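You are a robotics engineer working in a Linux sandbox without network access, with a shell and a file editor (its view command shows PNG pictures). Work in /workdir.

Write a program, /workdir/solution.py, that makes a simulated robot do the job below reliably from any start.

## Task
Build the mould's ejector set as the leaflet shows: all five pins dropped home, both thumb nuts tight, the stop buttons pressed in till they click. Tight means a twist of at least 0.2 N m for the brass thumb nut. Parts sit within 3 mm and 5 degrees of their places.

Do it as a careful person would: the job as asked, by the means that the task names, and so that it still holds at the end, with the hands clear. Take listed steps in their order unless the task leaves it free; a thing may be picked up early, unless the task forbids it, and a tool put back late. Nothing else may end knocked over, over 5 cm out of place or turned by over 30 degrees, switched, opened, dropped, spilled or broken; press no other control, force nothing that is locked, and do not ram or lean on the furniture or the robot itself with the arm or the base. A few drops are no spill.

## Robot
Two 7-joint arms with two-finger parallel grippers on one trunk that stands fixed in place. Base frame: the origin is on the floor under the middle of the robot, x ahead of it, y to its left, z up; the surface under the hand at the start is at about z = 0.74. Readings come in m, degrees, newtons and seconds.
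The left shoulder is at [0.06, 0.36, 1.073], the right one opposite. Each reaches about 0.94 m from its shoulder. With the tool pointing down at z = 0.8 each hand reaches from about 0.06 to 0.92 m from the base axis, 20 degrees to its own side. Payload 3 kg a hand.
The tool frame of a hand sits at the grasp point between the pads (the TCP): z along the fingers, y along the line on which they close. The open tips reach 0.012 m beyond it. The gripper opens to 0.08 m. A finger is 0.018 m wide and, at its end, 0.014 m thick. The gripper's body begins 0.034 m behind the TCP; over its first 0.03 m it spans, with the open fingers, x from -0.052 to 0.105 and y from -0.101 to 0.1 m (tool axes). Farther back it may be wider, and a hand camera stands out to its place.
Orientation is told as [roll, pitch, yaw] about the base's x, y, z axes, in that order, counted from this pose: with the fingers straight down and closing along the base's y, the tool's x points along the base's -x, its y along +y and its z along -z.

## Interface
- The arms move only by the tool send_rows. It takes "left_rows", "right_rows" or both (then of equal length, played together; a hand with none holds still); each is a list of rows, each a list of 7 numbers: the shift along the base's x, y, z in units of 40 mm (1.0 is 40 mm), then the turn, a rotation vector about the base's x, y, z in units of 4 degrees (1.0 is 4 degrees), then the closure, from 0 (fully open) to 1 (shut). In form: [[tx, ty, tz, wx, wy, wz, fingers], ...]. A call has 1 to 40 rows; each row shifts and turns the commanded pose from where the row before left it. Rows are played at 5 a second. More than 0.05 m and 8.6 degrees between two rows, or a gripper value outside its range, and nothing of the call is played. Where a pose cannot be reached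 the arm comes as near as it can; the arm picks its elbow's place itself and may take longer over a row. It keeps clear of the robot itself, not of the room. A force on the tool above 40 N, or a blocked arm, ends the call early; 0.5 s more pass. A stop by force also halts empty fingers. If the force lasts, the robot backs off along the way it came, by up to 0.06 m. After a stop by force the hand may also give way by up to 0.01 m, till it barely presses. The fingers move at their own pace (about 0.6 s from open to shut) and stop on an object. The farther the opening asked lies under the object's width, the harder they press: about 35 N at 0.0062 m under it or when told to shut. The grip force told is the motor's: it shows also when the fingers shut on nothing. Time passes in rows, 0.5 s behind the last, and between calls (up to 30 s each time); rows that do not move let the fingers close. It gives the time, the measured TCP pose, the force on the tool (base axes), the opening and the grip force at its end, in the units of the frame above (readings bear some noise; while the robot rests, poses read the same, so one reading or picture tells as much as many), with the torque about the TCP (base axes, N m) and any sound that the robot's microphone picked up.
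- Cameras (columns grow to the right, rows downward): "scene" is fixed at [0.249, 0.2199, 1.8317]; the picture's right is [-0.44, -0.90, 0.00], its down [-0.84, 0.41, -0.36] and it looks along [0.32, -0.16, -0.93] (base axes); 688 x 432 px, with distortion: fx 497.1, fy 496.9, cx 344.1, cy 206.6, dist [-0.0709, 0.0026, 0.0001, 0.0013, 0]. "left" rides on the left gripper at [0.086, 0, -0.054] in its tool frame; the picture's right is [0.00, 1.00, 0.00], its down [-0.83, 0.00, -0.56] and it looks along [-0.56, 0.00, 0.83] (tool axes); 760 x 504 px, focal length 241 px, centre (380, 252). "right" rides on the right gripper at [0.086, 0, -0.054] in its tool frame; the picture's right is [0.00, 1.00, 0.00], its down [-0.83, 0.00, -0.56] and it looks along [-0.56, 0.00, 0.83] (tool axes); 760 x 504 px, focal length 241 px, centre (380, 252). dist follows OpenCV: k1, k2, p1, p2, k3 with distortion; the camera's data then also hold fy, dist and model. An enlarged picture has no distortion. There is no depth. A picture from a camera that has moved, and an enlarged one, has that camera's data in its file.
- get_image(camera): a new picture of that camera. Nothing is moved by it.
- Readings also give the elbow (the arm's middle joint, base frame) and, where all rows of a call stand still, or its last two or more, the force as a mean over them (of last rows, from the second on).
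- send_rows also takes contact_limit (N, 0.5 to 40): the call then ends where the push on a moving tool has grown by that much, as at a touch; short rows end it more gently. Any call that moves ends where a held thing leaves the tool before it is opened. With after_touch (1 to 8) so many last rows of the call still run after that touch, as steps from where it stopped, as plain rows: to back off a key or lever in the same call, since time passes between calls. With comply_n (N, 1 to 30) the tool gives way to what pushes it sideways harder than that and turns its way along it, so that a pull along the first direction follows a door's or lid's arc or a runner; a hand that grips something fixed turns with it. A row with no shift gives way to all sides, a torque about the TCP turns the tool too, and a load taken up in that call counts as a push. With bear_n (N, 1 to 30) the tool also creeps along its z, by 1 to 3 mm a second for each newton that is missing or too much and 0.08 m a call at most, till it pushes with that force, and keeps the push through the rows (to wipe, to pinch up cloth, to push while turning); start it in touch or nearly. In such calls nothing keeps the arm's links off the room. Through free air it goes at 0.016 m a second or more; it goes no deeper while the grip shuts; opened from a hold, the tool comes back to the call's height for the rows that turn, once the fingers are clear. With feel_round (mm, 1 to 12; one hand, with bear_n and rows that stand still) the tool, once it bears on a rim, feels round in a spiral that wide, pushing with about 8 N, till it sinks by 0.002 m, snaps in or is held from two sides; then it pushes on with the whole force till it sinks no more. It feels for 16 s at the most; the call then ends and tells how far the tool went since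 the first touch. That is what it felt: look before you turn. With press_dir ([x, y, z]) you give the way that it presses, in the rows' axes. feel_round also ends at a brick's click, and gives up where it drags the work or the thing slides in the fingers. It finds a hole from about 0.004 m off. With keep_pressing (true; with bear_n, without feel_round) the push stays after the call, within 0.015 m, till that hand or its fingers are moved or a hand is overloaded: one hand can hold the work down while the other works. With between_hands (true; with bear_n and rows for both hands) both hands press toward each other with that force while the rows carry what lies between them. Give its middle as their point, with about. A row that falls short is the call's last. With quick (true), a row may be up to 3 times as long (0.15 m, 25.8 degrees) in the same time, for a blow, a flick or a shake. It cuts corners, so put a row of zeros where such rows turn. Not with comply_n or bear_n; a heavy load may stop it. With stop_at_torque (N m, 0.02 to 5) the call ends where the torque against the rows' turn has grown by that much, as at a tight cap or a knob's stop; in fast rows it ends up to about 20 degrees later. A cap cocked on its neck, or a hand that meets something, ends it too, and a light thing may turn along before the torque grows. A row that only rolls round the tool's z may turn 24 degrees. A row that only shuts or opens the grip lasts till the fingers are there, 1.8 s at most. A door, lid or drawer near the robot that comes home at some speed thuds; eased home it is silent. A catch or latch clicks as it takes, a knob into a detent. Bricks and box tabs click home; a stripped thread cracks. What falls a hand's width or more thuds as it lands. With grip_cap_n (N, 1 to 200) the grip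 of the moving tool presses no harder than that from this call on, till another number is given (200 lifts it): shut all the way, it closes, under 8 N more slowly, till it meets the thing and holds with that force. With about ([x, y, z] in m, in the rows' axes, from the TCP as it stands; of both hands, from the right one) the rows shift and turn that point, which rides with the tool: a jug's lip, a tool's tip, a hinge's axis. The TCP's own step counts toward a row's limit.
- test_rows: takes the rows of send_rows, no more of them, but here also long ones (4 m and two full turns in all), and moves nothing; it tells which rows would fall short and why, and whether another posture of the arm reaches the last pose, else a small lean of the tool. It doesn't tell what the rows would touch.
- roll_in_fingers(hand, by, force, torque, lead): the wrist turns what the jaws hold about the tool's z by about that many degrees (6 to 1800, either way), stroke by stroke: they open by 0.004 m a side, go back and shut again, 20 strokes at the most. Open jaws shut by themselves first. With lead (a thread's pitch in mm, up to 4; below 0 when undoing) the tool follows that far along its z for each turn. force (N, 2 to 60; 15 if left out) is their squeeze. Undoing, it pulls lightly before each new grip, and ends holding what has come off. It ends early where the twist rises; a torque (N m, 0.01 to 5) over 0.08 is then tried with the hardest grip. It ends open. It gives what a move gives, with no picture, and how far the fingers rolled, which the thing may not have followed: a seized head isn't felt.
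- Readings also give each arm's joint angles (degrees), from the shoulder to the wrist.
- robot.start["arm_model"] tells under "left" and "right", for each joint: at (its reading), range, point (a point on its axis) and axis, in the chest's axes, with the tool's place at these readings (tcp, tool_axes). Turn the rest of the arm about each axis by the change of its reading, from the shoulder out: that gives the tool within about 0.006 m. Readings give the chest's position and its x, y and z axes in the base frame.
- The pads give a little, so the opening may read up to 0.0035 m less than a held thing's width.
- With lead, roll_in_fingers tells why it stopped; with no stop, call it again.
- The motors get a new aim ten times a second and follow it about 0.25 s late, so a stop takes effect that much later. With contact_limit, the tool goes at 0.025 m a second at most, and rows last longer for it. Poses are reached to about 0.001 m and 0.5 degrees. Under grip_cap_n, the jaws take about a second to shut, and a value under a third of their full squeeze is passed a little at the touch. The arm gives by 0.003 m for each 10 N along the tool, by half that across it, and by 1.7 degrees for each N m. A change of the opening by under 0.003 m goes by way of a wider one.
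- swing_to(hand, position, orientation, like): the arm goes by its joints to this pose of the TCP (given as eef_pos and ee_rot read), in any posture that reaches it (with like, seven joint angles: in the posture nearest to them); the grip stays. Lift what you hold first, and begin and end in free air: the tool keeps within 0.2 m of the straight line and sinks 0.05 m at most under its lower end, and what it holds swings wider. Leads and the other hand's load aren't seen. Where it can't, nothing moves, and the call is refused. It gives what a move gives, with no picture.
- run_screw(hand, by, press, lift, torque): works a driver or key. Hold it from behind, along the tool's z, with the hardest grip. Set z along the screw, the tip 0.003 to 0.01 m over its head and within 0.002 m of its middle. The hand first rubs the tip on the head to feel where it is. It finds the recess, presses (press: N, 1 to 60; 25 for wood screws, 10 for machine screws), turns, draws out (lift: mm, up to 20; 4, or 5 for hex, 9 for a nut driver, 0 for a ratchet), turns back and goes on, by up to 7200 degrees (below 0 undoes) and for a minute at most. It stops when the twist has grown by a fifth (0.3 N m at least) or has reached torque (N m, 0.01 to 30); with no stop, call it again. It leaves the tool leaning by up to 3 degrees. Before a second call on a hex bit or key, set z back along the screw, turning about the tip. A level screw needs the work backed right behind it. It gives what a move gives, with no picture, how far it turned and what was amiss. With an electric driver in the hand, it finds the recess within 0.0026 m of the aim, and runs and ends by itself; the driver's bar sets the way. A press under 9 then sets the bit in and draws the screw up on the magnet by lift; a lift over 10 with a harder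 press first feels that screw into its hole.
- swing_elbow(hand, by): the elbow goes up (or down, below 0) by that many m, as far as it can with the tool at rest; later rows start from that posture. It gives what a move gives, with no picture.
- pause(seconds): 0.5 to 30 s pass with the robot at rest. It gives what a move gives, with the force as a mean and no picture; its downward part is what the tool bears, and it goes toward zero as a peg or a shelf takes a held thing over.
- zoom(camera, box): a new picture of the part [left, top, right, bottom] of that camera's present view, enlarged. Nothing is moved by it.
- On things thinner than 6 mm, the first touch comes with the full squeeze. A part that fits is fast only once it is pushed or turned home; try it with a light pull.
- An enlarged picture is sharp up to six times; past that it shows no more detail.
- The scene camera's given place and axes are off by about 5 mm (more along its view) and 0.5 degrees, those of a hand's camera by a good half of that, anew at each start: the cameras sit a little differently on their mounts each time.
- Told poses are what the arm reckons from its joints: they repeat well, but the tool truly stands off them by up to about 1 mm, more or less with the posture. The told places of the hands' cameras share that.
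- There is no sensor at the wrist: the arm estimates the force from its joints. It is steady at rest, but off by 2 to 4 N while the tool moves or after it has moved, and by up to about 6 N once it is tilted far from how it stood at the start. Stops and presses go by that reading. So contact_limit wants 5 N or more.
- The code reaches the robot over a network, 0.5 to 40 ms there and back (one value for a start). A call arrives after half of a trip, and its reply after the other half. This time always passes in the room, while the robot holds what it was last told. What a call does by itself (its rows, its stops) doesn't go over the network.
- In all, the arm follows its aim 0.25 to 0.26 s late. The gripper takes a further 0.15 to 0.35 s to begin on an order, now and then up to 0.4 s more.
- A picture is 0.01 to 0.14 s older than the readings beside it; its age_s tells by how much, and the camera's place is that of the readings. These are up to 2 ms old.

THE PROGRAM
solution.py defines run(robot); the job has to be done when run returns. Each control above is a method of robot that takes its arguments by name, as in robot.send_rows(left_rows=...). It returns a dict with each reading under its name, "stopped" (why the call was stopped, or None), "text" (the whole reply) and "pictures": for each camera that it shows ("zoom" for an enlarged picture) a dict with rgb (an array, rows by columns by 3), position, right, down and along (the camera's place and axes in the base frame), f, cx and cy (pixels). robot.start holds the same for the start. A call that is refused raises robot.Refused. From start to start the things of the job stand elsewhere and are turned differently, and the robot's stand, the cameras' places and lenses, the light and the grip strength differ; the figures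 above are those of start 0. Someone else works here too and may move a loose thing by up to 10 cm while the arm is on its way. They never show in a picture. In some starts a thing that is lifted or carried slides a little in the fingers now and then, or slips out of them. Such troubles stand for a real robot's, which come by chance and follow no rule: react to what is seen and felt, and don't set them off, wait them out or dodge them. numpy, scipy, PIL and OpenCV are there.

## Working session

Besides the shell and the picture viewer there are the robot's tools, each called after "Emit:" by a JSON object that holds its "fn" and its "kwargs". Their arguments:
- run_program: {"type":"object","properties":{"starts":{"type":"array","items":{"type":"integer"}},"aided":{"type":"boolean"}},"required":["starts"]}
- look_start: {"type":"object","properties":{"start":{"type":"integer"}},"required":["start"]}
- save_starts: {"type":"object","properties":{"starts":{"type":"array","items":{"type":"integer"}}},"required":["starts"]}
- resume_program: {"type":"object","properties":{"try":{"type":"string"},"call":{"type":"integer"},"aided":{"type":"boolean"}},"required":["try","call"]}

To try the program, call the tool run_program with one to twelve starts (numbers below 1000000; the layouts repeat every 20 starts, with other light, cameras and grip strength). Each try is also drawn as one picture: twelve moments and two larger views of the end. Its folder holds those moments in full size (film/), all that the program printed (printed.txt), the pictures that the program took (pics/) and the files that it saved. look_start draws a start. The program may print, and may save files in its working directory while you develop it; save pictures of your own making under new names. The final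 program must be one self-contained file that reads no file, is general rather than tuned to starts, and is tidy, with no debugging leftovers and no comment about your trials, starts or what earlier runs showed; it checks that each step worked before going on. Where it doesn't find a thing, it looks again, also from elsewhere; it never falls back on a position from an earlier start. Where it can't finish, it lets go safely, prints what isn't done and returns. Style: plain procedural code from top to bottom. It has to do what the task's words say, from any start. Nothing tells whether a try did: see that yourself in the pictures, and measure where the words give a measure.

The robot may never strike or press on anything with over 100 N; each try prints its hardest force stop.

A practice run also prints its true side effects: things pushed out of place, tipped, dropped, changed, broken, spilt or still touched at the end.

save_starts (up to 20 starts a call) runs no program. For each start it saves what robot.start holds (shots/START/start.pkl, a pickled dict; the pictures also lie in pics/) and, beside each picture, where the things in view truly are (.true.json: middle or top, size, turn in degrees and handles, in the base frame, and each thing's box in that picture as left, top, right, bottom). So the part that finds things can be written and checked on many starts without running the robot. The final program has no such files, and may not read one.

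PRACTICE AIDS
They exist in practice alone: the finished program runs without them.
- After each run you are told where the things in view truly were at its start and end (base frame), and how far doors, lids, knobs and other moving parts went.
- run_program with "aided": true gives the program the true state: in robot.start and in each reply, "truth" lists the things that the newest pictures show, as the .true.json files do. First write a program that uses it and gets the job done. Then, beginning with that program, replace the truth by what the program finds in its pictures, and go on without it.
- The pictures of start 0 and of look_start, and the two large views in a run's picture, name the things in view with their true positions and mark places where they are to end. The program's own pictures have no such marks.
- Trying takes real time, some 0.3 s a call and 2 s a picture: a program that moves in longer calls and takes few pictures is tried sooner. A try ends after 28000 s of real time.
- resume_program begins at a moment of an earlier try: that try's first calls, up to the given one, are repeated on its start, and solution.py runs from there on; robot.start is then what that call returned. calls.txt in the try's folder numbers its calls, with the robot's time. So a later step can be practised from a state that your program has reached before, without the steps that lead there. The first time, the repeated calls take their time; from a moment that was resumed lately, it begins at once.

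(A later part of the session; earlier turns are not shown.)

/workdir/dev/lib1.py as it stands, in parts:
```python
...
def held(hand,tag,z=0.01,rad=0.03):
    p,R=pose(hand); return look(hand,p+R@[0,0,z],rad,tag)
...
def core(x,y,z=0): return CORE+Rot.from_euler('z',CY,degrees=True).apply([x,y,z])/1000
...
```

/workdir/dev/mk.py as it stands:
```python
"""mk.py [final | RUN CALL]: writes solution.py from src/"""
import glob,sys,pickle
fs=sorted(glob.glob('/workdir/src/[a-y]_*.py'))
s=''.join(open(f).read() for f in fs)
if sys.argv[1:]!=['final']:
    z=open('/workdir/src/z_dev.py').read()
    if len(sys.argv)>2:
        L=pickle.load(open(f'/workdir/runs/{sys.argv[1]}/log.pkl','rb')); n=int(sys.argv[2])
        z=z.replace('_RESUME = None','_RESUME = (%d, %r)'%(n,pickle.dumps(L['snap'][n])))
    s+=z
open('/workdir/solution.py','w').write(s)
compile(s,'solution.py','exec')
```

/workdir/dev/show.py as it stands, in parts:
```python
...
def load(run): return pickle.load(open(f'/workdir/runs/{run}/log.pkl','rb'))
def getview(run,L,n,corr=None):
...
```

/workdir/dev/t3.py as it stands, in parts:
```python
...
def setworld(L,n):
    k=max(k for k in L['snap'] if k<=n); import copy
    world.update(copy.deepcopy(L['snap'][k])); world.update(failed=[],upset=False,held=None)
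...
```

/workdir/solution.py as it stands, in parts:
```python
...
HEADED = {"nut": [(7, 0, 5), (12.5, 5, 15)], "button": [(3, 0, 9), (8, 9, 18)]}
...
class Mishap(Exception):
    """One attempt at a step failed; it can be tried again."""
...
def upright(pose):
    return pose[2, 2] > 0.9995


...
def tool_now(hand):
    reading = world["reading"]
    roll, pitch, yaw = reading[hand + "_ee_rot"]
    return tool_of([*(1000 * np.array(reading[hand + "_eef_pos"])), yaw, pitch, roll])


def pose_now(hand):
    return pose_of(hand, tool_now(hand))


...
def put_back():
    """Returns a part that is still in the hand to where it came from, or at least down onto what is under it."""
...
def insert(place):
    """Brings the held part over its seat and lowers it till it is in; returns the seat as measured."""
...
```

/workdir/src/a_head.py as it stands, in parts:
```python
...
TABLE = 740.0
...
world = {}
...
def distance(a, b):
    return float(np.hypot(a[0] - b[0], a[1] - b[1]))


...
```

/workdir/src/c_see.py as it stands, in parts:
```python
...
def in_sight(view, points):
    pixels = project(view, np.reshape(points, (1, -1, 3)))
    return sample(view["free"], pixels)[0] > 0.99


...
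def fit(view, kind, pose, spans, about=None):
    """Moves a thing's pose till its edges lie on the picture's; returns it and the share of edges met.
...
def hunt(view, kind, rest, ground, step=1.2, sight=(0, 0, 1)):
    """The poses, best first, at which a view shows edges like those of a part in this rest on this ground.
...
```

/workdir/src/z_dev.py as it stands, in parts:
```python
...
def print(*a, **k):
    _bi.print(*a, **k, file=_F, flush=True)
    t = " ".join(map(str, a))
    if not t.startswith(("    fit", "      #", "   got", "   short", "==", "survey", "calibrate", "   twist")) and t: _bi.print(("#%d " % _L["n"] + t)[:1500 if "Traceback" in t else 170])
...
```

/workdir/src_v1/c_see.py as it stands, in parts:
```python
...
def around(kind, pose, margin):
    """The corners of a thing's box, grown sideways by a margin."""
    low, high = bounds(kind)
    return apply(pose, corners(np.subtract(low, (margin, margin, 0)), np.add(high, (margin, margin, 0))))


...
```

```bash
cd /workdir; grep -n "def hunt" -A24 src_v3/c_see.py; cat > dev/t26.py <<'E'
from t3 import *
import re
for run in ('030_start42','030_start57','030_start44','027_start58','030_start45'):
    L=load(run)
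    for l in open(f'/workdir/runs/{run}/detail.txt'):
        m=re.match(r'    fit #(\d+) examine',l)
        if m:
            n=int(m.group(1)); setworld(L,n); v=getview(run,L,n); core=world['things']['core'][0]
            vis=in_sight(v,around('core',core)).mean()
            if vis>.7:
                F=[fit(v,'core',p,(3,3,0,2,0,0)) for p in hunt(v,'core','upright',TABLE)]
                print(run,n,vis,len(world['built']),round(distance(v['at'],core[:,3])),[(round(distance(p[:,3],core[:,3]),1),round(float(s),2)) for p,s in F],'direct %.2f'%fit(v,'core',core,(3,3,0,2,0,0))[1])
E
cd dev; OMP_NUM_THREADS=1 timeout 570 python3 t26.py; grep -c "" ../runs/030_start42/detail.txt; grep -l "locate" ../runs/*/detail.txt
```

```text
488:def hunt(view, kind, rest, ground, step=1.2):
489-    """The poses, best first, at which a view shows edges like those of a part in this rest on this ground."""
490-    flat = resting(kind, rest, 0, 0, 0, 0)
491-    points, ways = edges(kind, flat, (0, 0, 1e4))
492-    points, ways = apply(flat, points), ways @ flat[:3, :3].T
493-    rgb, free, grid = overhead(view, ground + np.median(points[:, 2]), step)
494-    across, down, level = slopes(rgb, 1.0)
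495-    steep = np.array([np.linalg.norm(down * np.cos(a) - across * np.sin(a), axis=2) / level for a in np.arange(12) * np.pi / 12])
496-    steep = np.maximum(steep - np.roll(steep, 6, 0), 0)
497-    border = int(abs(points).max() * 1.5 / step) + 1
498-    steep = np.pad(steep / (steep + 0.15) * free, ((0, 0), (border, border), (border, border))).astype(np.float32)
499-    yaws = [0] if kind in ROUND else np.arange(0, 180, 2)
500-    best, turn = np.zeros(free.shape, np.float32), np.zeros(free.shape)
501-    for yaw in yaws:
502-        places = np.round(apply(frame(0, 0, 0, yaw), points) / step).astype(int) + border
503-        lines = np.round((np.degrees(np.arctan2(ways[:, 1], ways[:, 0])) + yaw) / 15).astype(int) % 12
504-        score = sum(steep[k, y:y + free.shape[0], x:x + free.shape[1]] for k, (x, y, _) in zip(lines, places)) / len(points)
505-        turn[score > best] = yaw
506-        best = np.maximum(best, score)
507-    found = sorted(peaks(best, 0.3, 11), key=lambda top: -best[tuple(top)])
508-    return [resting(kind, rest, *grid[i, j], ground, turn[i, j]) for i, j in found[:6]]
509-
510-
511-def has_colour(view, kind, pose):
512-    """Whether the top of a thing in this pose has the colour of its kind."""
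030_start44 57 1.0 1 197 [(0.9, 0.87), (79.0, 0.3), (34.1, 0.26)] direct 0.87
030_start44 59 1.0 1 228 [(1.1, 0.85), (80.0, 0.35), (8.9, 0.39)] direct 0.85
030_start44 61 0.875 1 197 [(1.2, 0.81), (79.5, 0.32)] direct 0.82
030_start44 63 1.0 1 121 [(0.5, 0.9), (64.8, 0.25), (79.7, 0.32), (79.3, 0.31), (44.3, 0.17), (43.4, 0.13)] direct 0.89
030_start44 65 0.875 1 334 [(0.2, 0.69)] direct 0.70
030_start44 69 1.0 1 258 [(1.0, 0.76), (36.3, 0.3), (178.7, 0.13)] direct 0.75
030_start44 71 0.875 1 395 [] direct 0.86
030_start44 75 1.0 1 300 [] direct 0.87
030_start44 80 1.0 1 168 [(1.1, 0.84), (79.0, 0.3), (81.5, 0.32)] direct 0.83
030_start44 85 1.0 1 641 [] direct 0.66
030_start44 98 0.75 1 433 [] direct 0.68
030_start44 102 1.0 1 615 [] direct 0.66
030_start44 106 0.75 1 665 [] direct 0.66
148
```

```bash
cd /workdir; cat > dev/x_slip.py <<'E'

# ---- experiment: parts are let fall on their way
_KINDS, _DROPS = __KINDS__, __DROPS__
STEPS = [s for s in STEPS if s[0] in _KINDS]
_X = {"armed": None, "done": [], "step": None}
_take2, _play, _build2, _check = take, play, build, check
def take(way):
    _take2(way)
    n = _X["done"].count(_X["step"])
    if way["kind"] in _DROPS and way["kind"] == _X["step"][0] and not way["goals"] and upright(way["pose"]) and n < (2 if way["kind"] in HEADED else 1) and not _X.get(_X["step"]):
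        rng = _X.setdefault("rng", np.random.default_rng(int(abs(world["things"]["core"][0][0, 3]) * 100) + __SEED__))
        _X["done"].append(_X["step"]); _X["armed"] = int(rng.integers(1, 10))
    if not upright(way["pose"]): _X[_X["step"]] = True
def play(hand, rows, **options):
    if _X["armed"] is not None and world["held"] and len(rows) > 3:
        if _X["armed"] >= len(rows) - 1 and pose_now(hand)[2] < 860:
            _X["armed"] = 0
        k = min(_X["armed"], len(rows) - 1); _X["armed"] = None
        held, world["held"] = world["held"], None; before = tool_now(hand)[:3, 3]
        c = max(1 - (held["width"] + 16) / 80, 0)
        _play(hand, rows[:k] + [r[:6] + [c] for r in rows[k:k + 4]], **options); world["closure"][hand] = c
        world["lost_at"] = (tool_now(hand)[:3, 3] + before) / 2
        print("DROP", held["kind"], before.round(), tool_now(hand)[:3, 3].round())
        raise Mishap("dropped")
    return _play(hand, rows, **options)
def build(kind, place):
    _X["step"] = (kind, place)
    if _X.get("skip") and kind != "rail": return
    try:
        _build2(kind, place)
    except Trouble as t:
        print("TROUBLE", t)
        if world["held"]: put_back()
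        _X["skip"] = _X.get("skip") or kind in ("spring", "red", "green")
        STEPS.remove((kind, place)); STEPS.insert(0, ("leaflet", (0, 0, 0)))
E
cat > dev/xs.py <<'E'
"""xs.py SEED kinds,.. drops,..: appends the slip experiment to solution.py"""
import sys
s=open('/workdir/dev/x_slip.py').read().replace('__SEED__',sys.argv[1]).replace('__KINDS__',repr(tuple(sys.argv[2].split(',')))).replace('__DROPS__',repr(tuple(sys.argv[3].split(','))))
open('/workdir/solution.py','a').write(s)
E
python3 dev/mk.py && python3 dev/xs.py 3 spring,red,green,nut,button nut,button && python3 -m py_compile solution.py
```

```text
(no output)
```

Emit:
{"fn": "run_program", "kwargs": {"starts": [0,1,2,3,4,5,6,7,8,9,10,11], "aided": true}}

```text
start 0: the program ran to its end; ended at 984 s after 520 calls; force stops 1, the hardest at 40 N; side effects: none; picture: runs/033_start0/film.png
truly, at the start (base frame, m): mould core plate middle [0.511, 0.082, 0.803], turned 122.0 degrees; ejector pin middle [0.566, -0.092, 0.79], turned -81.0 degrees; ejector pin middle [0.573, -0.142, 0.79], turned -81.0 degrees; ejector pin middle [0.581, -0.191, 0.79], turned -81.0 degrees; ejector pin middle [0.588, -0.241, 0.79], turned -81.0 degrees; bronze sprue pin middle [0.518, -0.115, 0.79], turned -81.0 degrees; die spring middle [0.683, -0.048, 0.755], turned 60.0 degrees; spacer rail middle [0.503, 0.483, 0.771], turned -62.0 degrees; die spring middle [0.703, -0.101, 0.755], turned -18.0 degrees; spacer rail middle [0.715, 0.192, 0.771], turned -27.0 degrees; red retainer plate middle [0.498, 0.258, 0.757], turned -8.0 degrees; green back plate middle [0.682, 0.388, 0.746], turned 94.0 degrees; brass thumb nut middle [0.724, 0.082, 0.747], turned -55.0 degrees; black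 stop button middle [0.528, -0.179, 0.78], turned -81.0 degrees; brass thumb nut middle [0.666, -0.326, 0.747], turned -84.0 degrees; black stop button middle [0.536, -0.233, 0.78], turned -81.0 degrees
truly, at the end (base frame, m): mould core plate middle [0.511, 0.082, 0.803], turned 122.0 degrees; ejector pin middle [0.566, -0.094, 0.79], turned -81.0 degrees; ejector pin middle [0.573, -0.144, 0.79], turned -81.0 degrees; ejector pin middle [0.581, -0.193, 0.79], turned -81.0 degrees; ejector pin middle [0.589, -0.243, 0.79], turned -81.0 degrees; bronze sprue pin middle [0.518, -0.117, 0.79], turned -91.0 degrees; die spring middle [0.549, 0.023, 0.828], turned 58.0 degrees; spacer rail middle [0.503, 0.483, 0.771], turned -62.0 degrees; die spring middle [0.474, 0.142, 0.828], turned -6.0 degrees; spacer rail middle [0.715, 0.192, 0.771], turned -26.0 degrees; red retainer plate middle [0.511, 0.082, 0.86], turned -58.0 degrees; green back plate middle [0.511, 0.082, 0.861], turned 122.0 degrees; brass thumb nut middle [0.604, 0.096, 0.747], turned -54.0 degrees; black stop button middle [0.535, 0.011, 0.867], turned -2.0 degrees; brass thumb nut middle [0.497, 0.105, 0.874], turned -114.0 degrees; black stop button middle [0.487, 0.153, 0.867], turned 15.0 degrees
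again: the nut is not where it was
#259    search #259 nut [604.  96. 748.]
#262    found #262 [('upright', array([604.,  96., 748.]))]
#264 Trying again: the nut is not where it was
#264    search #264 nut [604.  96. 748.]
#267    found #267 [('upright', array([604.,  96., 748.]))]
#269 Trying again: the nut is not where it was
#269    search #269 nut [604.  96. 748.]
#272    found #272 [('upright', array([604.,  96., 748.]))]
#274 Trying again: the nut is not where it was
#274    search #274 nut [604.  96. 748.]
#277    found #277 [('upright', array([604.,  96., 748.]))]
#279 Trying again: the nut is not where it was
#279    search #279 nut [604.  96. 748.]
#282    found #282 [('upright', array([604.,  96., 748.]))]
#285 Trying again: the nut is not where it was
#285    search #285 nut [604.  96. 748.]
#288    found #288 [('upright', array([604.,  96., 748.]))]
#290 Trying again: the nut is not where it was
#290    search #290 nut [604.  96. 748.]
#293    found #293 [('upright', array([604.,  96., 748.]))]
#295 Trying again: the nut is not where it was
#295    search #295 nut [604.  96. 748.]
#298    found #298 [('upright', array([604.,  96., 748.]))]
#300 Trying again: the nut is not where it was
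#300 TROUBLE the nut could not be put in
#320 Trying again: the right hand cannot reach there
#324 DROP button [ 537. -233.  815.] [ 536. -233.  792.]
#324    search #324 button [ 536. -233.  804.]
#328    found #328 [('upright', array([ 530., -179.,  780.])), ('upright', array([ 538., -233.,  780.]))]
#340 DROP button [ 536. -235.  820.] [519. -93. 926.]
#340 Trying again: dropped
#340    search #340 button [ 527. -164.  873.]
#380    found #380 [('leaning', array([605., -80., 747.])), ('upright', array([ 530., -179.,  780.]))]
#384 Trying again: the button is not where it was
#384    search #384 button [605. -80. 747.]
#388    found #388 [('leaning', array([605., -80., 747.])), ('upright', array([ 530., -179.,  780.]))]
#407 CHECK FAILED button
#429 DROP button [ 528. -179.  821.] [535. -21. 914.]
#429 Trying again: dropped
#429    search #429 button [ 532. -100.  868.]
#434    found #434 [('on_head', array([ 540., -114.,  789.]))]
#446 Trying again: the right hand did not get to its place
#456    search #456 button [ 540. -113.  789.]
#459    found #459 [('on_head', array([ 623., -112.,  749.]))]
#479    search #479 button [ 420. -315.  750.]
#484    found #484 [('lying', array([ 424., -316.,  748.]))]
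#509 CHECK FAILED button
#520 calls 520 cpu 258 built 7

start 1: the program ran to its end; ended at 860 s after 525 calls; force stops 0; side effects: none; picture: runs/033_start1/film.png
truly, at the start (base frame, m): mould core plate middle [0.461, 0.079, 0.803], turned -51.0 degrees; ejector pin middle [0.647, -0.101, 0.79], turned -92.0 degrees; ejector pin middle [0.645, -0.151, 0.79], turned -92.0 degrees; ejector pin middle [0.644, -0.201, 0.79], turned -92.0 degrees; ejector pin middle [0.643, -0.251, 0.79], turned -92.0 degrees; bronze sprue pin middle [0.597, -0.115, 0.79], turned -92.0 degrees; die spring middle [0.664, 0.014, 0.755], turned -91.0 degrees; spacer rail middle [0.704, 0.476, 0.771], turned -140.0 degrees; die spring middle [0.612, 0.119, 0.755], turned 115.0 degrees; spacer rail middle [0.499, 0.392, 0.771], turned 17.0 degrees; red retainer plate middle [0.679, 0.264, 0.757], turned -96.0 degrees; green back plate middle [0.381, 0.321, 0.746], turned -91.0 degrees; brass thumb nut middle [0.504, -0.251, 0.747], turned 149.0 degrees; black stop button middle [0.595, -0.18, 0.78], turned -92.0 degrees; brass thumb nut middle [0.383, -0.097, 0.747], turned -160.0 degrees; black stop button middle [0.593, -0.235, 0.78], turned -92.0 degrees
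truly, at the end (base frame, m): mould core plate middle [0.462, 0.08, 0.803], turned -51.0 degrees; ejector pin middle [0.647, -0.101, 0.79], turned -92.0 degrees; ejector pin middle [0.646, -0.151, 0.79], turned -92.0 degrees; ejector pin middle [0.644, -0.201, 0.79], turned -92.0 degrees; ejector pin middle [0.643, -0.251, 0.79], turned -92.0 degrees; bronze sprue pin middle [0.597, -0.114, 0.79], turned -92.0 degrees; die spring middle [0.506, 0.026, 0.828], turned -93.0 degrees; spacer rail middle [0.704, 0.476, 0.771], turned -140.0 degrees; die spring middle [0.417, 0.134, 0.828], turned 115.0 degrees; spacer rail middle [0.499, 0.392, 0.771], turned 17.0 degrees; red retainer plate middle [0.461, 0.08, 0.86], turned -51.0 degrees; green back plate middle [0.461, 0.079, 0.861], turned -51.0 degrees; brass thumb nut middle [0.478, 0.059, 0.874], turned 115.0 degrees; black stop button middle [0.428, 0.146, 0.867], turned -142.0 degrees; brass thumb nut middle [0.444, 0.1, 0.874], turned 172.0 degrees; black stop button middle [0.555, -0.146, 0.749], turned -131.0 degrees
rying again: the button is not where it was
#343    search #343 button [ 555. -146.  749.]
#347    found #347 [('upright', array([ 555., -147.,  749.])), ('upright', array([ 595., -180.,  780.]))]
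#353 Trying again: the button is not where it was
#353    search #353 button [ 555. -146.  749.]
#357    found #357 [('upright', array([ 555., -147.,  749.])), ('upright', array([ 595., -180.,  780.]))]
#363 Trying again: the button is not where it was
#363    search #363 button [ 555. -147.  749.]
#367    found #367 [('upright', array([ 555., -147.,  749.])), ('upright', array([ 594., -180.,  780.]))]
#373 Trying again: the button is not where it was
#373    search #373 button [ 555. -146.  749.]
#377    found #377 [('upright', array([ 555., -147.,  749.])), ('upright', array([ 595., -180.,  780.]))]
#383 Trying again: the button is not where it was
#383    search #383 button [ 556. -146.  749.]
#387    found #387 [('upright', array([ 555., -146.,  749.])), ('upright', array([ 595., -180.,  780.]))]
#393 Trying again: the button is not where it was
#393    search #393 button [ 555. -147.  749.]
#397    found #397 [('upright', array([ 555., -147.,  749.])), ('upright', array([ 595., -180.,  780.]))]
#403 Trying again: the button is not where it was
#403    search #403 button [ 556. -147.  749.]
#407    found #407 [('upright', array([ 555., -147.,  749.])), ('upright', array([ 595., -180.,  780.]))]
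#413 Trying again: the button is not where it was
#413    search #413 button [ 556. -147.  749.]
#417    found #417 [('upright', array([ 555., -147.,  749.])), ('upright', array([ 595., -180.,  780.]))]
#423 Trying again: the button is not where it was
#423    search #423 button [ 555. -146.  749.]
#427    found #427 [('upright', array([ 555., -146.,  749.])), ('upright', array([ 595., -180.,  780.]))]
#434 Trying again: the button is not where it was
#434    search #434 button [ 555. -146.  749.]
#438    found #438 [('upright', array([ 555., -147.,  749.])), ('upright', array([ 595., -180.,  780.]))]
#444 Trying again: the button is not where it was
#444 TROUBLE the button could not be put in
#456 DROP button [ 595. -180.  821.] [458.  87. 926.]
#456 Trying again: dropped
#456    search #456 button [527. -46. 874.]
#460    found #460 [('lying', array([490.,  17., 875.])), ('upright', array([ 555., -147.,  749.]))]
#466 Trying again: the button is not where it was
#491 CHECK FAILED button
#503 Trying again: the button is not in its place
#525 calls 525 cpu 190 built 7

start 2: the program ran to its end; ended at 812 s after 482 calls; force stops 0; side effects: none; picture: runs/033_start2/film.png
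truly, at the start (base frame, m): mould core plate middle [0.626, 0.026, 0.803], turned 4.0 degrees; ejector pin middle [0.698, -0.183, 0.79], turned -85.0 degrees; ejector pin middle [0.702, -0.233, 0.79], turned -85.0 degrees; ejector pin middle [0.706, -0.283, 0.79], turned -85.0 degrees; ejector pin middle [0.71, -0.333, 0.79], turned -85.0 degrees; bronze sprue pin middle [0.649, -0.202, 0.79], turned -85.0 degrees; die spring middle [0.527, -0.46, 0.755], turned 27.0 degrees; spacer rail middle [0.608, 0.485, 0.771], turned 42.0 degrees; die spring middle [0.516, -0.256, 0.755], turned -138.0 degrees; spacer rail middle [0.626, 0.267, 0.771], turned 128.0 degrees; red retainer plate middle [0.561, 0.157, 0.757], turned -2.0 degrees; green back plate middle [0.398, 0.211, 0.746], turned -114.0 degrees; brass thumb nut middle [0.534, -0.108, 0.747], turned -173.0 degrees; black stop button middle [0.654, -0.267, 0.78], turned -85.0 degrees; brass thumb nut middle [0.434, -0.13, 0.747], turned 1.0 degrees; black stop button middle [0.659, -0.322, 0.78], turned -85.0 degrees
truly, at the end (base frame, m): mould core plate middle [0.626, 0.026, 0.803], turned 4.0 degrees; ejector pin middle [0.698, -0.183, 0.79], turned -85.0 degrees; ejector pin middle [0.702, -0.233, 0.79], turned -85.0 degrees; ejector pin middle [0.706, -0.283, 0.79], turned -85.0 degrees; ejector pin middle [0.71, -0.333, 0.79], turned -85.0 degrees; bronze sprue pin middle [0.649, -0.202, 0.79], turned -85.0 degrees; die spring middle [0.696, 0.031, 0.828], turned 56.0 degrees; spacer rail middle [0.608, 0.485, 0.771], turned 42.0 degrees; die spring middle [0.557, 0.022, 0.828], turned -131.0 degrees; spacer rail middle [0.626, 0.267, 0.771], turned 128.0 degrees; red retainer plate middle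 [0.626, 0.026, 0.86], turned 3.0 degrees; green back plate middle [0.626, 0.026, 0.861], turned -177.0 degrees; brass thumb nut middle [0.599, 0.025, 0.874], turned 39.0 degrees; black stop button middle [0.676, -0.212, 0.787], turned -19.0 degrees; brass thumb nut middle [0.653, 0.028, 0.874], turned 91.0 degrees; black stop button middle [0.552, 0.039, 0.867], turned -47.0 degrees
#126 DROP nut [ 435. -129.  783.] [599.  25. 906.]
#126 Trying again: dropped
#126    search #126 nut [517. -52. 844.]
#130    found #130 [('on_head', array([520., -42., 748.])), ('upright', array([ 534., -108.,  748.]))]
#141 DROP nut [ 535. -108.  782.] [573. -28. 899.]
#141 Trying again: dropped
#141    search #141 nut [554. -68. 840.]
#145    found #145 [('on_head', array([ 470., -192.,  748.])), ('on_head', array([520., -42., 748.]))]
#160    search #160 nut [ 465. -195.  754.]
#164    found #164 [('on_head', array([520., -42., 748.])), ('lying', array([ 460., -202.,  752.]))]
#184    search #184 nut [ 510. -330.  754.]
#188    found #188 [('lying', array([ 511., -332.,  752.])), ('lying', array([ 460., -202.,  752.]))]
#283 Trying again: the nut slipped out of the fingers
#283    search #283 nut [ 520. -296.  817.]
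#286    found #286 [('lying', array([ 532., -339.,  752.]))]
#379 DROP button [ 659. -322.  819.] [ 611. -159.  910.]
#379 Trying again: dropped
#379    search #379 button [ 635. -240.  864.]
#383    found #383 [('upright', array([ 638., -247.,  789.])), ('upright', array([ 655., -267.,  780.]))]
#394 DROP button [ 637. -246.  828.] [581. -58. 918.]
#394 Trying again: dropped
#394    search #394 button [ 609. -152.  873.]
#399    found #399 [('lying', array([ 589., -102.,  748.])), ('upright', array([ 655., -267.,  780.]))]
#416    search #416 button [ 510. -150.  748.]
#420    found #420 [('lying', array([ 507., -149.,  748.])), ('upright', array([ 655., -267.,  780.]))]
#429 Trying again: the button is not where it was
#429    search #429 button [ 507. -149.  748.]
#434    found #434 [('lying', array([ 507., -149.,  748.])), ('upright', array([ 655., -267.,  780.]))]
#452 CHECK FAILED button
#476 DROP button [ 654. -267.  822.] [ 675. -139.  893.]
#476 Trying again: dropped
#476    search #476 button [ 665. -203.  858.]
#479    found #479 [('leaning', array([ 677., -213.,  787.]))]
#481 TROUBLE there is no room to take the button
#482 calls 482 cpu 143 built 7

start 3: the program ran to its end; ended at 1117 s after 705 calls; force stops 1, the hardest at 40 N; side effects: none; picture: runs/033_start3/film.png
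truly, at the start (base frame, m): mould core plate middle [0.61, -0.075, 0.803], turned -103.0 degrees; ejector pin middle [0.75, -0.273, 0.79], turned -96.0 degrees; ejector pin middle [0.745, -0.323, 0.79], turned -96.0 degrees; ejector pin middle [0.739, -0.373, 0.79], turned -96.0 degrees; ejector pin middle [0.734, -0.422, 0.79], turned -96.0 degrees; bronze sprue pin middle [0.699, -0.283, 0.79], turned -96.0 degrees; die spring middle [0.505, -0.336, 0.755], turned 126.0 degrees; spacer rail middle [0.483, 0.068, 0.771], turned -6.0 degrees; die spring middle [0.468, -0.066, 0.755], turned -167.0 degrees; spacer rail middle [0.84, 0.395, 0.771], turned 69.0 degrees; red retainer plate middle [0.668, 0.148, 0.757], turned 136.0 degrees; green back plate middle [0.564, 0.453, 0.746], turned 131.0 degrees; brass thumb nut middle [0.453, -0.181, 0.747], turned -118.0 degrees; black stop button middle [0.692, -0.348, 0.78], turned -96.0 degrees; brass thumb nut middle [0.515, -0.25, 0.747], turned 16.0 degrees; black stop button middle [0.686, -0.402, 0.78], turned -96.0 degrees
truly, at the end (base frame, m): 
 #416 [('on_head', array([436., -30., 748.]))]
#435    search #435 nut [435. -30. 748.]
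#438    found #438 [('on_head', array([436., -29., 748.]))]
#455 TROUBLE the nut could not be put in
#468 DROP button [ 687. -403.  819.] [ 668. -238.  924.]
#468 Trying again: dropped
#468    search #468 button [ 678. -320.  872.]
#472    found #472 [('upright', array([ 677., -320.,  789.])), ('upright', array([ 693., -347.,  780.]))]
#483 DROP button [ 677. -320.  828.] [649. -65. 918.]
#483 Trying again: dropped
#483    search #483 button [ 663. -193.  873.]
#487    found #487 [('on_head', array([820., -46., 749.])), ('upright', array([ 693., -347.,  780.]))]
#493 Trying again: the button is not where it was
#493    search #493 button [818. -46. 749.]
#496    found #496 [('on_head', array([819., -46., 749.])), ('upright', array([ 693., -347.,  780.]))]
#517    search #517 button [ 555. -270.  749.]
#521    found #521 [('leaning', array([ 692., -349.,  787.])), ('on_head', array([ 556., -270.,  749.])), ('upright', array([ 693., -347.,  780.]))]
#546 Trying again: the button is not where it was
#565    search #565 button [ 540. -270.  749.]
#569    found #569 [('on_head', array([ 541., -270.,  749.])), ('upright', array([ 693., -347.,  780.]))]
#577 Trying again: the button is not where it was
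#577    search #577 button [ 541. -270.  749.]
#581    found #581 [('on_head', array([ 541., -270.,  749.])), ('upright', array([ 693., -347.,  780.]))]
#587 Trying again: the button is not where it was
#587    search #587 button [ 541. -270.  749.]
#591    found #591 [('on_head', array([ 541., -270.,  749.])), ('upright', array([ 693., -347.,  780.]))]
#597 Trying again: the button is not where it was
#597    search #597 button [ 541. -270.  749.]
#601    found #601 [('on_head', array([ 541., -270.,  749.])), ('upright', array([ 693., -347.,  780.]))]
#607 Trying again: the button is not where it was
#607    search #607 button [ 541. -270.  749.]
#612    found #612 [('on_head', array([ 541., -270.,  749.])), ('upright', array([ 693., -347.,  780.]))]
#618 Trying again: the button is not where it was
#618 TROUBLE the button could not be put in
#629 DROP button [ 691. -348.  820.] [ 577. -142.  905.]
#629 Trying again: dropped
#629    search #629 button [ 634. -245.  863.]
#633    found #633 [('lying', array([ 570., -294.,  748.])), ('on_head', array([ 541., -269.,  749.]))]
#639 Trying again: the button is not where it was
#693 CHECK FAILED button
#705 calls 705 cpu 261 built 6

start 4: the program ran to its end; ended at 958 s after 531 calls; force stops 0; side effects: none; picture: runs/033_start4/film.png
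truly, at the start (base frame, m): mould core plate middle [0.507, 0.014, 0.803], turned 98.0 degrees; ejector pin middle [0.616, -0.163, 0.79], turned -87.0 degrees; ejector pin middle [0.618, -0.213, 0.79], turned -87.0 degrees; ejector pin middle [0.621, -0.263, 0.79], turned -87.0 degrees; ejector pin middle [0.624, -0.313, 0.79], turned -87.0 degrees; bronze sprue pin middle [0.567, -0.18, 0.79], turned -87.0 degrees; die spring middle [0.612, 0.003, 0.755], turned 99.0 degrees; spacer rail middle [0.412, 0.485, 0.771], turned -60.0 degrees; die spring middle [0.495, -0.155, 0.755], turned -146.0 degrees; spacer rail middle [0.696, 0.374, 0.771], turned -23.0 degrees; red retainer plate middle [0.354, 0.071, 0.757], turned -111.0 degrees; green back plate middle [0.601, 0.251, 0.746], turned -170.0 degrees; brass thumb nut middle [0.462, -0.216, 0.747], turned -44.0 degrees; black stop button middle [0.57, -0.245, 0.78], turned -87.0 degrees; brass thumb nut middle [0.373, -0.212, 0.747], turned 62.0 degrees; black stop button middle [0.573, -0.3, 0.78], turned -87.0 degrees
truly, at the end (base frame, m): mould core plate middle [0.507, 0.014, 0.803], turned 98.0 degrees; ejector pin middle [0.616, -0.163, 0.79], turned -87.0 degrees; ejector pin middle [0.618, -0.213, 0.79], turned -87.0 degrees; ejector pin middle [0.621, -0.263, 0.79], turned -87.0 degrees; ejector pin middle [0.624, -0.312, 0.79], turned -87.0 degrees; bronze sprue pin middle [0.567, -0.18, 0.79], turned -87.0 degrees; die spring middle [0.516, -0.055, 0.828], turned 96.0 degrees; spacer rail middle [0.412, 0.485, 0.771], turned -60.0 degrees; die spring middle [0.499, 0.084, 0.828], turned -153.0 degrees; spacer rail middle [0.696, 0.374, 0.771], turned -23.0 degrees; red retainer plate middle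 [0.507, 0.014, 0.86], turned -83.0 degrees; green back plate middle [0.507, 0.014, 0.861], turned 97.0 degrees; brass thumb nut middle [0.152, -0.054, 0.058], turned -152.0 degrees; black stop button middle [0.515, 0.088, 0.867], turned 3.0 degrees; brass thumb nut middle [0.511, -0.013, 0.874], turned 38.0 degrees; black stop button middle [0.5, -0.061, 0.867], turned 53.0 degrees
ay([ 574., -301.,  780.])), ('upright', array([ 571., -246.,  780.]))]
#320 DROP button [ 572. -302.  820.] [ 551. -229.  910.]
#320 Trying again: dropped
#320    search #320 button [ 562. -266.  865.]
#324    found #324 [('on_head', array([ 561., -288.,  789.])), ('upright', array([ 571., -246.,  780.]))]
#329 Trying again: the button is not where it was
#329    search #329 button [ 561. -288.  789.]
#333    found #333 [('on_head', array([ 598., -278.,  789.])), ('upright', array([ 571., -246.,  780.]))]
#354    search #354 button [ 600. -450.  749.]
#358    found #358 [('on_head', array([ 602., -449.,  749.])), ('upright', array([ 571., -245.,  780.]))]
#380    search #380 button [ 600. -450.  750.]
#384    found #384 [('lying', array([ 598., -453.,  748.])), ('upright', array([ 571., -245.,  780.]))]
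#404 CHECK FAILED button
#415 Trying again: the button is not in its place
#421 Trying again: the button is not where it was
#421    search #421 button [501. -61. 876.]
#426    found #426 [('on_head', array([500., -61., 876.])), ('upright', array([ 571., -239.,  789.])), ('upright', array([ 571., -245.,  780.]))]
#430 Trying again: the button is not where it was
#430    search #430 button [500. -61. 876.]
#434    found #434 [('on_head', array([500., -61., 876.])), ('upright', array([ 571., -245.,  780.]))]
#438 Trying again: the button is not where it was
#438    search #438 button [500. -61. 876.]
#442    found #442 [('on_head', array([500., -61., 876.])), ('upright', array([ 571., -245.,  780.]))]
#447 Trying again: the button is not where it was
#447    search #447 button [500. -61. 876.]
#451    found #451 [('on_head', array([500., -61., 876.])), ('upright', array([ 571., -245.,  780.]))]
#455 Trying again: the button is not where it was
#455    search #455 button [500. -61. 876.]
#459    found #459 [('on_head', array([500., -61., 876.])), ('upright', array([ 571., -245.,  780.]))]
#468 Trying again: the button is not where it was
#468 TROUBLE the button could not be put in
#474 Trying again: the button is not where it was
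#486 DROP button [ 570. -245.  822.] [520.  54. 927.]
#486 Trying again: dropped
#486    search #486 button [545. -95. 875.]
#491    found #491 [('upright', array([535., -37., 876.]))]
#502 DROP button [535. -37. 916.] [515.  88. 931.]
#502 Trying again: dropped
#502    search #502 button [525.  26. 924.]
#507    found #507 [('upright', array([524.,  32., 876.])), ('on_head', array([501., -61., 876.]))]
#531 calls 531 cpu 274 built 6

start 5: the program ran to its end; ended at 1313 s after 720 calls; force stops 0; side effects: none; picture: runs/033_start5/film.png
truly, at the start (base frame, m): mould core plate middle [0.506, 0.092, 0.803], turned 147.0 degrees; ejector pin middle [0.638, -0.214, 0.79], turned -109.0 degrees; ejector pin middle [0.621, -0.261, 0.79], turned -109.0 degrees; ejector pin middle [0.605, -0.308, 0.79], turned -109.0 degrees; ejector pin middle [0.588, -0.356, 0.79], turned -109.0 degrees; bronze sprue pin middle [0.586, -0.212, 0.79], turned -109.0 degrees; die spring middle [0.404, -0.286, 0.755], turned 76.0 degrees; spacer rail middle [0.528, 0.479, 0.771], turned -176.0 degrees; die spring middle [0.657, -0.11, 0.755], turned -137.0 degrees; spacer rail middle [0.751, 0.426, 0.771], turned -115.0 degrees; red retainer plate middle [0.518, 0.251, 0.757], turned 0.0 degrees; green back plate middle [0.518, 0.343, 0.746], turned -166.0 degrees; brass thumb nut middle [0.409, -0.198, 0.747], turned 122.0 degrees; black stop button middle [0.564, -0.273, 0.78], turned -109.0 degrees; brass thumb nut middle [0.716, 0.02, 0.747], turned -60.0 degrees; black stop button middle [0.546, -0.325, 0.78], turned -109.0 degrees
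truly, at the end (base frame, m): mould core plate middle [0.506, 0.092, 0.803], turned 147.0 degrees; ejector pin middle [0.638, -0.214, 0.79], turned -109.0 degrees; ejector pin middle [0.621, -0.261, 0.79], turned -109.0 degrees; ejector pin middle [0.605, -0.308, 0.79], turned -109.0 degrees; ejector pin middle [0.588, -0.356, 0.79], turned -109.0 degrees; bronze sprue pin middle [0.586, -0.212, 0.79], turned -109.0 degrees; die spring middle [0.565, 0.053, 0.828], turned 64.0 degrees; spacer rail middle [0.528, 0.479, 0.771], turned -176.0 degrees; die spring middle [0.447, 0.131, 0.828], turned -140.0 degrees; spacer rail middle [0.751, 0.426, 0.771], turned -115.0 degrees; red retainer plate middle [0.506, 0.092, 0.86], turned -34.0 degrees; green back plate middle [0.506, 0.092, 0.861], turned -33.0 degrees; brass thumb nut middle [0.529, 0.077, 0.874], turned 102.0 degrees; black stop button middle [0.454, 0.146, 0.867], turned 100.0 degrees; brass thumb nut middle [0.484, 0.107, 0.874], turned -110.0 degrees; black stop button middle [0.558, 0.038, 0.867], turned 94.0 degrees
HECK FAILED button
#491 Trying again: the button is not in its place
#494 Trying again: the button is not where it was
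#494    search #494 button [558.  39. 876.]
#498    found #498 [('on_head', array([558.,  39., 876.])), ('upright', array([ 565., -273.,  780.]))]
#502 Trying again: the button is not where it was
#502    search #502 button [558.  39. 876.]
#508    found #508 [('on_head', array([557.,  38., 876.])), ('upright', array([ 565., -273.,  780.]))]
#530    search #530 button [ 420. -420.  750.]
#535    found #535 [('leaning', array([ 565., -274.,  787.])), ('lying', array([ 422., -427.,  748.])), ('upright', array([ 565., -273.,  780.]))]
#559 CHECK FAILED button
#580 DROP button [ 565. -273.  821.] [ 548. -208.  927.]
#580 Trying again: dropped
#580    search #580 button [ 556. -241.  874.]
#584    found #584 [('upright', array([ 565., -273.,  780.]))]
#595 DROP button [ 565. -272.  823.] [ 531. -143.  927.]
#595 Trying again: dropped
#595    search #595 button [ 548. -208.  875.]
#598    found #598 [('lying', array([ 453., -162.,  748.]))]
#622 CHECK FAILED button
#634 Trying again: the button is not in its place
#638 Trying again: the button is not where it was
#638    search #638 button [454. 146. 876.]
#643    found #643 [('on_head', array([454., 146., 876.]))]
#647 Trying again: the button is not where it was
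#647    search #647 button [454. 146. 876.]
#652    found #652 [('on_head', array([454., 146., 876.]))]
#656 Trying again: the button is not where it was
#656    search #656 button [454. 146. 876.]
#664    found #664 [('on_head', array([454., 146., 876.]))]
#668 Trying again: the button is not where it was
#668    search #668 button [454. 146. 876.]
#673    found #673 [('on_head', array([454., 146., 876.]))]
#677 Trying again: the button is not where it was
#677    search #677 button [454. 146. 876.]
#682    found #682 [('on_head', array([454., 146., 876.]))]
#686 Trying again: the button is not where it was
#686    search #686 button [454. 146. 876.]
#691    found #691 [('on_head', array([454., 146., 876.]))]
#695 Trying again: the button is not where it was
#695    search #695 button [454. 146. 876.]
#703    found #703 [('on_head', array([453., 146., 876.]))]
#707 Trying again: the button is not where it was
#707    search #707 button [453. 146. 876.]
#715    found #715 [('on_head', array([454., 147., 876.]))]
#719 Trying again: the button is not where it was
#719 TROUBLE the button could not be put in
#720 calls 720 cpu 315 built 7

start 6: the program ran to its end; ended at 1360 s after 669 calls; force stops 0; side effects: none; picture: runs/033_start6/film.png
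truly, at the start (base frame, m): mould core plate middle [0.491, -0.022, 0.803], turned -11.0 degrees; ejector pin middle [0.539, -0.151, 0.79], turned -80.0 degrees; ejector pin middle [0.547, -0.2, 0.79], turned -80.0 degrees; ejector pin middle [0.556, -0.249, 0.79], turned -80.0 degrees; ejector pin middle [0.564, -0.298, 0.79], turned -80.0 degrees; bronze sprue pin middle [0.492, -0.174, 0.79], turned -80.0 degrees; die spring middle [0.394, -0.243, 0.755], turned -140.0 degrees; spacer rail middle [0.46, 0.485, 0.771], turned 174.0 degrees; die spring middle [0.54, 0.099, 0.755], turned -42.0 degrees; spacer rail middle [0.729, 0.43, 0.771], turned 118.0 degrees; red retainer plate middle [0.543, 0.162, 0.757], turned 1.0 degrees; green back plate middle [0.578, 0.378, 0.746], turned 155.0 degrees; brass thumb nut middle [0.632, -0.093, 0.747], turned 79.0 degrees; black stop button middle [0.503, -0.238, 0.78], turned -80.0 degrees; brass thumb nut middle [0.488, -0.37, 0.747], turned -165.0 degrees; black stop button middle [0.512, -0.292, 0.78], turned -80.0 degrees
truly, at the end (base frame, m): mould core plate middle [0.491, -0.022, 0.803], turned -11.0 degrees; ejector pin middle [0.539, -0.151, 0.79], turned -80.0 degrees; ejector pin middle [0.547, -0.2, 0.79], turned -80.0 degrees; ejector pin middle [0.556, -0.249, 0.79], turned -80.0 degrees; ejector pin middle [0.564, -0.298, 0.79], turned -80.0 degrees; bronze sprue pin middle [0.492, -0.174, 0.79], turned -80.0 degrees; die spring middle [0.423, -0.01, 0.828], turned -139.0 degrees; spacer rail middle [0.46, 0.485, 0.771], turned 174.0 degrees; die spring middle [0.56, -0.036, 0.828], turned -33.0 degrees; spacer rail middle [0.729, 0.43, 0.771], turned 118.0 degrees; red retainer plate middle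 [0.49, -0.022, 0.86], turned -11.0 degrees; green back plate middle [0.49, -0.022, 0.861], turned 169.0 degrees; brass thumb nut middle [0.517, -0.027, 0.874], turned 53.0 degrees; black stop button middle [0.453, -0.089, 0.748], turned 21.0 degrees; brass thumb nut middle [0.48, -0.291, 0.752], turned -106.0 degrees; black stop button middle [0.559, -0.052, 0.867], turned 166.0 degrees
ght', array([ 478., -292.,  748.]))]
#308 Trying again: the nut is not where it was
#308    search #308 nut [ 478. -292.  748.]
#321    found #321 [('upright', array([ 479., -291.,  748.]))]
#326 Trying again: the nut is not where it was
#326    search #326 nut [ 479. -291.  748.]
#333    found #333 [('upright', array([ 478., -292.,  748.]))]
#337 Trying again: the nut is not where it was
#337    search #337 nut [ 478. -292.  748.]
#344    found #344 [('upright', array([ 477., -292.,  748.]))]
#348 Trying again: the nut is not where it was
#348    search #348 nut [ 477. -292.  748.]
#354    found #354 [('upright', array([ 478., -291.,  748.]))]
#358 Trying again: the nut is not where it was
#358    search #358 nut [ 478. -291.  748.]
#369    found #369 [('upright', array([ 479., -292.,  748.]))]
#373 Trying again: the nut is not where it was
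#373    search #373 nut [ 479. -292.  748.]
#386    found #386 [('upright', array([ 478., -291.,  748.]))]
#390 Trying again: the nut is not where it was
#390    search #390 nut [ 478. -291.  748.]
#398    found #398 [('upright', array([ 479., -292.,  748.]))]
#403 Trying again: the nut is not where it was
#403 TROUBLE the nut could not be put in
#414 DROP button [ 512. -292.  819.] [ 524. -232.  897.]
#414 Trying again: dropped
#414    search #414 button [ 518. -262.  858.]
#419    found #419 [('upright', array([ 503., -238.,  780.])), ('upright', array([ 513., -292.,  780.]))]
#430 DROP button [ 512. -293.  820.] [ 544. -131.  900.]
#430 Trying again: dropped
#430    search #430 button [ 528. -212.  860.]
#434    found #434 [('on_head', array([ 436., -245.,  749.])), ('upright', array([ 504., -238.,  780.]))]
#452    search #452 button [ 420. -420.  750.]
#456    found #456 [('lying', array([ 421., -422.,  748.])), ('upright', array([ 504., -238.,  780.]))]
#466 Trying again: the left hand cannot reach there
#473    search #473 button [ 422. -422.  748.]
#478    found #478 [('lying', array([ 421., -423.,  748.])), ('upright', array([ 504., -238.,  780.]))]
#501 CHECK FAILED button
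#513 Trying again: the button is not in its place
#531    search #531 button [ 420. -420.  750.]
#535    found #535 [('lying', array([ 418., -425.,  748.])), ('upright', array([ 504., -238.,  780.]))]
#555 CHECK FAILED button
#580 DROP button [ 504. -237.  821.] [431. -23. 916.]
#580 Trying again: dropped
#580    search #580 button [ 467. -130.  869.]
#668    found #668 []
#668 TROUBLE no button is to be seen
#669 calls 669 cpu 551 built 6

start 7: the program ran to its end; ended at 690 s after 397 calls; force stops 0; side effects: none; picture: runs/033_start7/film.png
truly, at the start (base frame, m): mould core plate middle [0.492, -0.086, 0.803], turned -81.0 degrees; ejector pin middle [0.537, -0.24, 0.79], turned -85.0 degrees; ejector pin middle [0.541, -0.289, 0.79], turned -85.0 degrees; ejector pin middle [0.546, -0.339, 0.79], turned -85.0 degrees; ejector pin middle [0.55, -0.389, 0.79], turned -85.0 degrees; bronze sprue pin middle [0.488, -0.259, 0.79], turned -85.0 degrees; die spring middle [0.65, -0.346, 0.755], turned -154.0 degrees; spacer rail middle [0.465, 0.126, 0.771], turned 147.0 degrees; die spring middle [0.541, -0.508, 0.755], turned -121.0 degrees; spacer rail middle [0.357, 0.27, 0.771], turned -156.0 degrees; red retainer plate middle [0.338, -0.144, 0.757], turned 76.0 degrees; green back plate middle [0.307, 0.088, 0.746], turned -122.0 degrees; brass thumb nut middle [0.307, -0.316, 0.747], turned 148.0 degrees; black stop button middle [0.494, -0.324, 0.78], turned -85.0 degrees; brass thumb nut middle [0.651, -0.302, 0.747], turned 101.0 degrees; black stop button middle [0.499, -0.378, 0.78], turned -85.0 degrees
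truly, at the end (base frame, m): mould core plate middle [0.491, -0.086, 0.803], turned -81.0 degrees; ejector pin middle [0.537, -0.24, 0.79], turned -85.0 degrees; ejector pin middle [0.541, -0.289, 0.79], turned -85.0 degrees; ejector pin middle [0.546, -0.339, 0.79], turned -85.0 degrees; ejector pin middle [0.55, -0.389, 0.79], turned -85.0 degrees; bronze sprue pin middle [0.488, -0.259, 0.79], turned -85.0 degrees; die spring middle [0.481, -0.016, 0.828], turned -155.0 degrees; spacer rail middle [0.465, 0.126, 0.771], turned 147.0 degrees; die spring middle [0.503, -0.156, 0.828], turned -111.0 degrees; spacer rail middle [0.357, 0.27, 0.771], turned -156.0 degrees; red retainer plate middle [0.492, -0.086, 0.86], turned 99.0 degrees; green back plate middle [0.491, -0.086, 0.861], turned -81.0 degrees; brass thumb nut middle [0.496, -0.113, 0.874], turned 116.0 degrees; black stop button middle [0.496, -0.134, 0.876], turned -76.0 degrees; brass thumb nut middle [0.488, -0.06, 0.874], turned 70.0 degrees; black stop button middle [0.558, -0.309, 0.788], turned 16.0 degrees
#134 DROP nut [ 307. -316.  782.] [ 401. -216.  889.]
#134 Trying again: dropped
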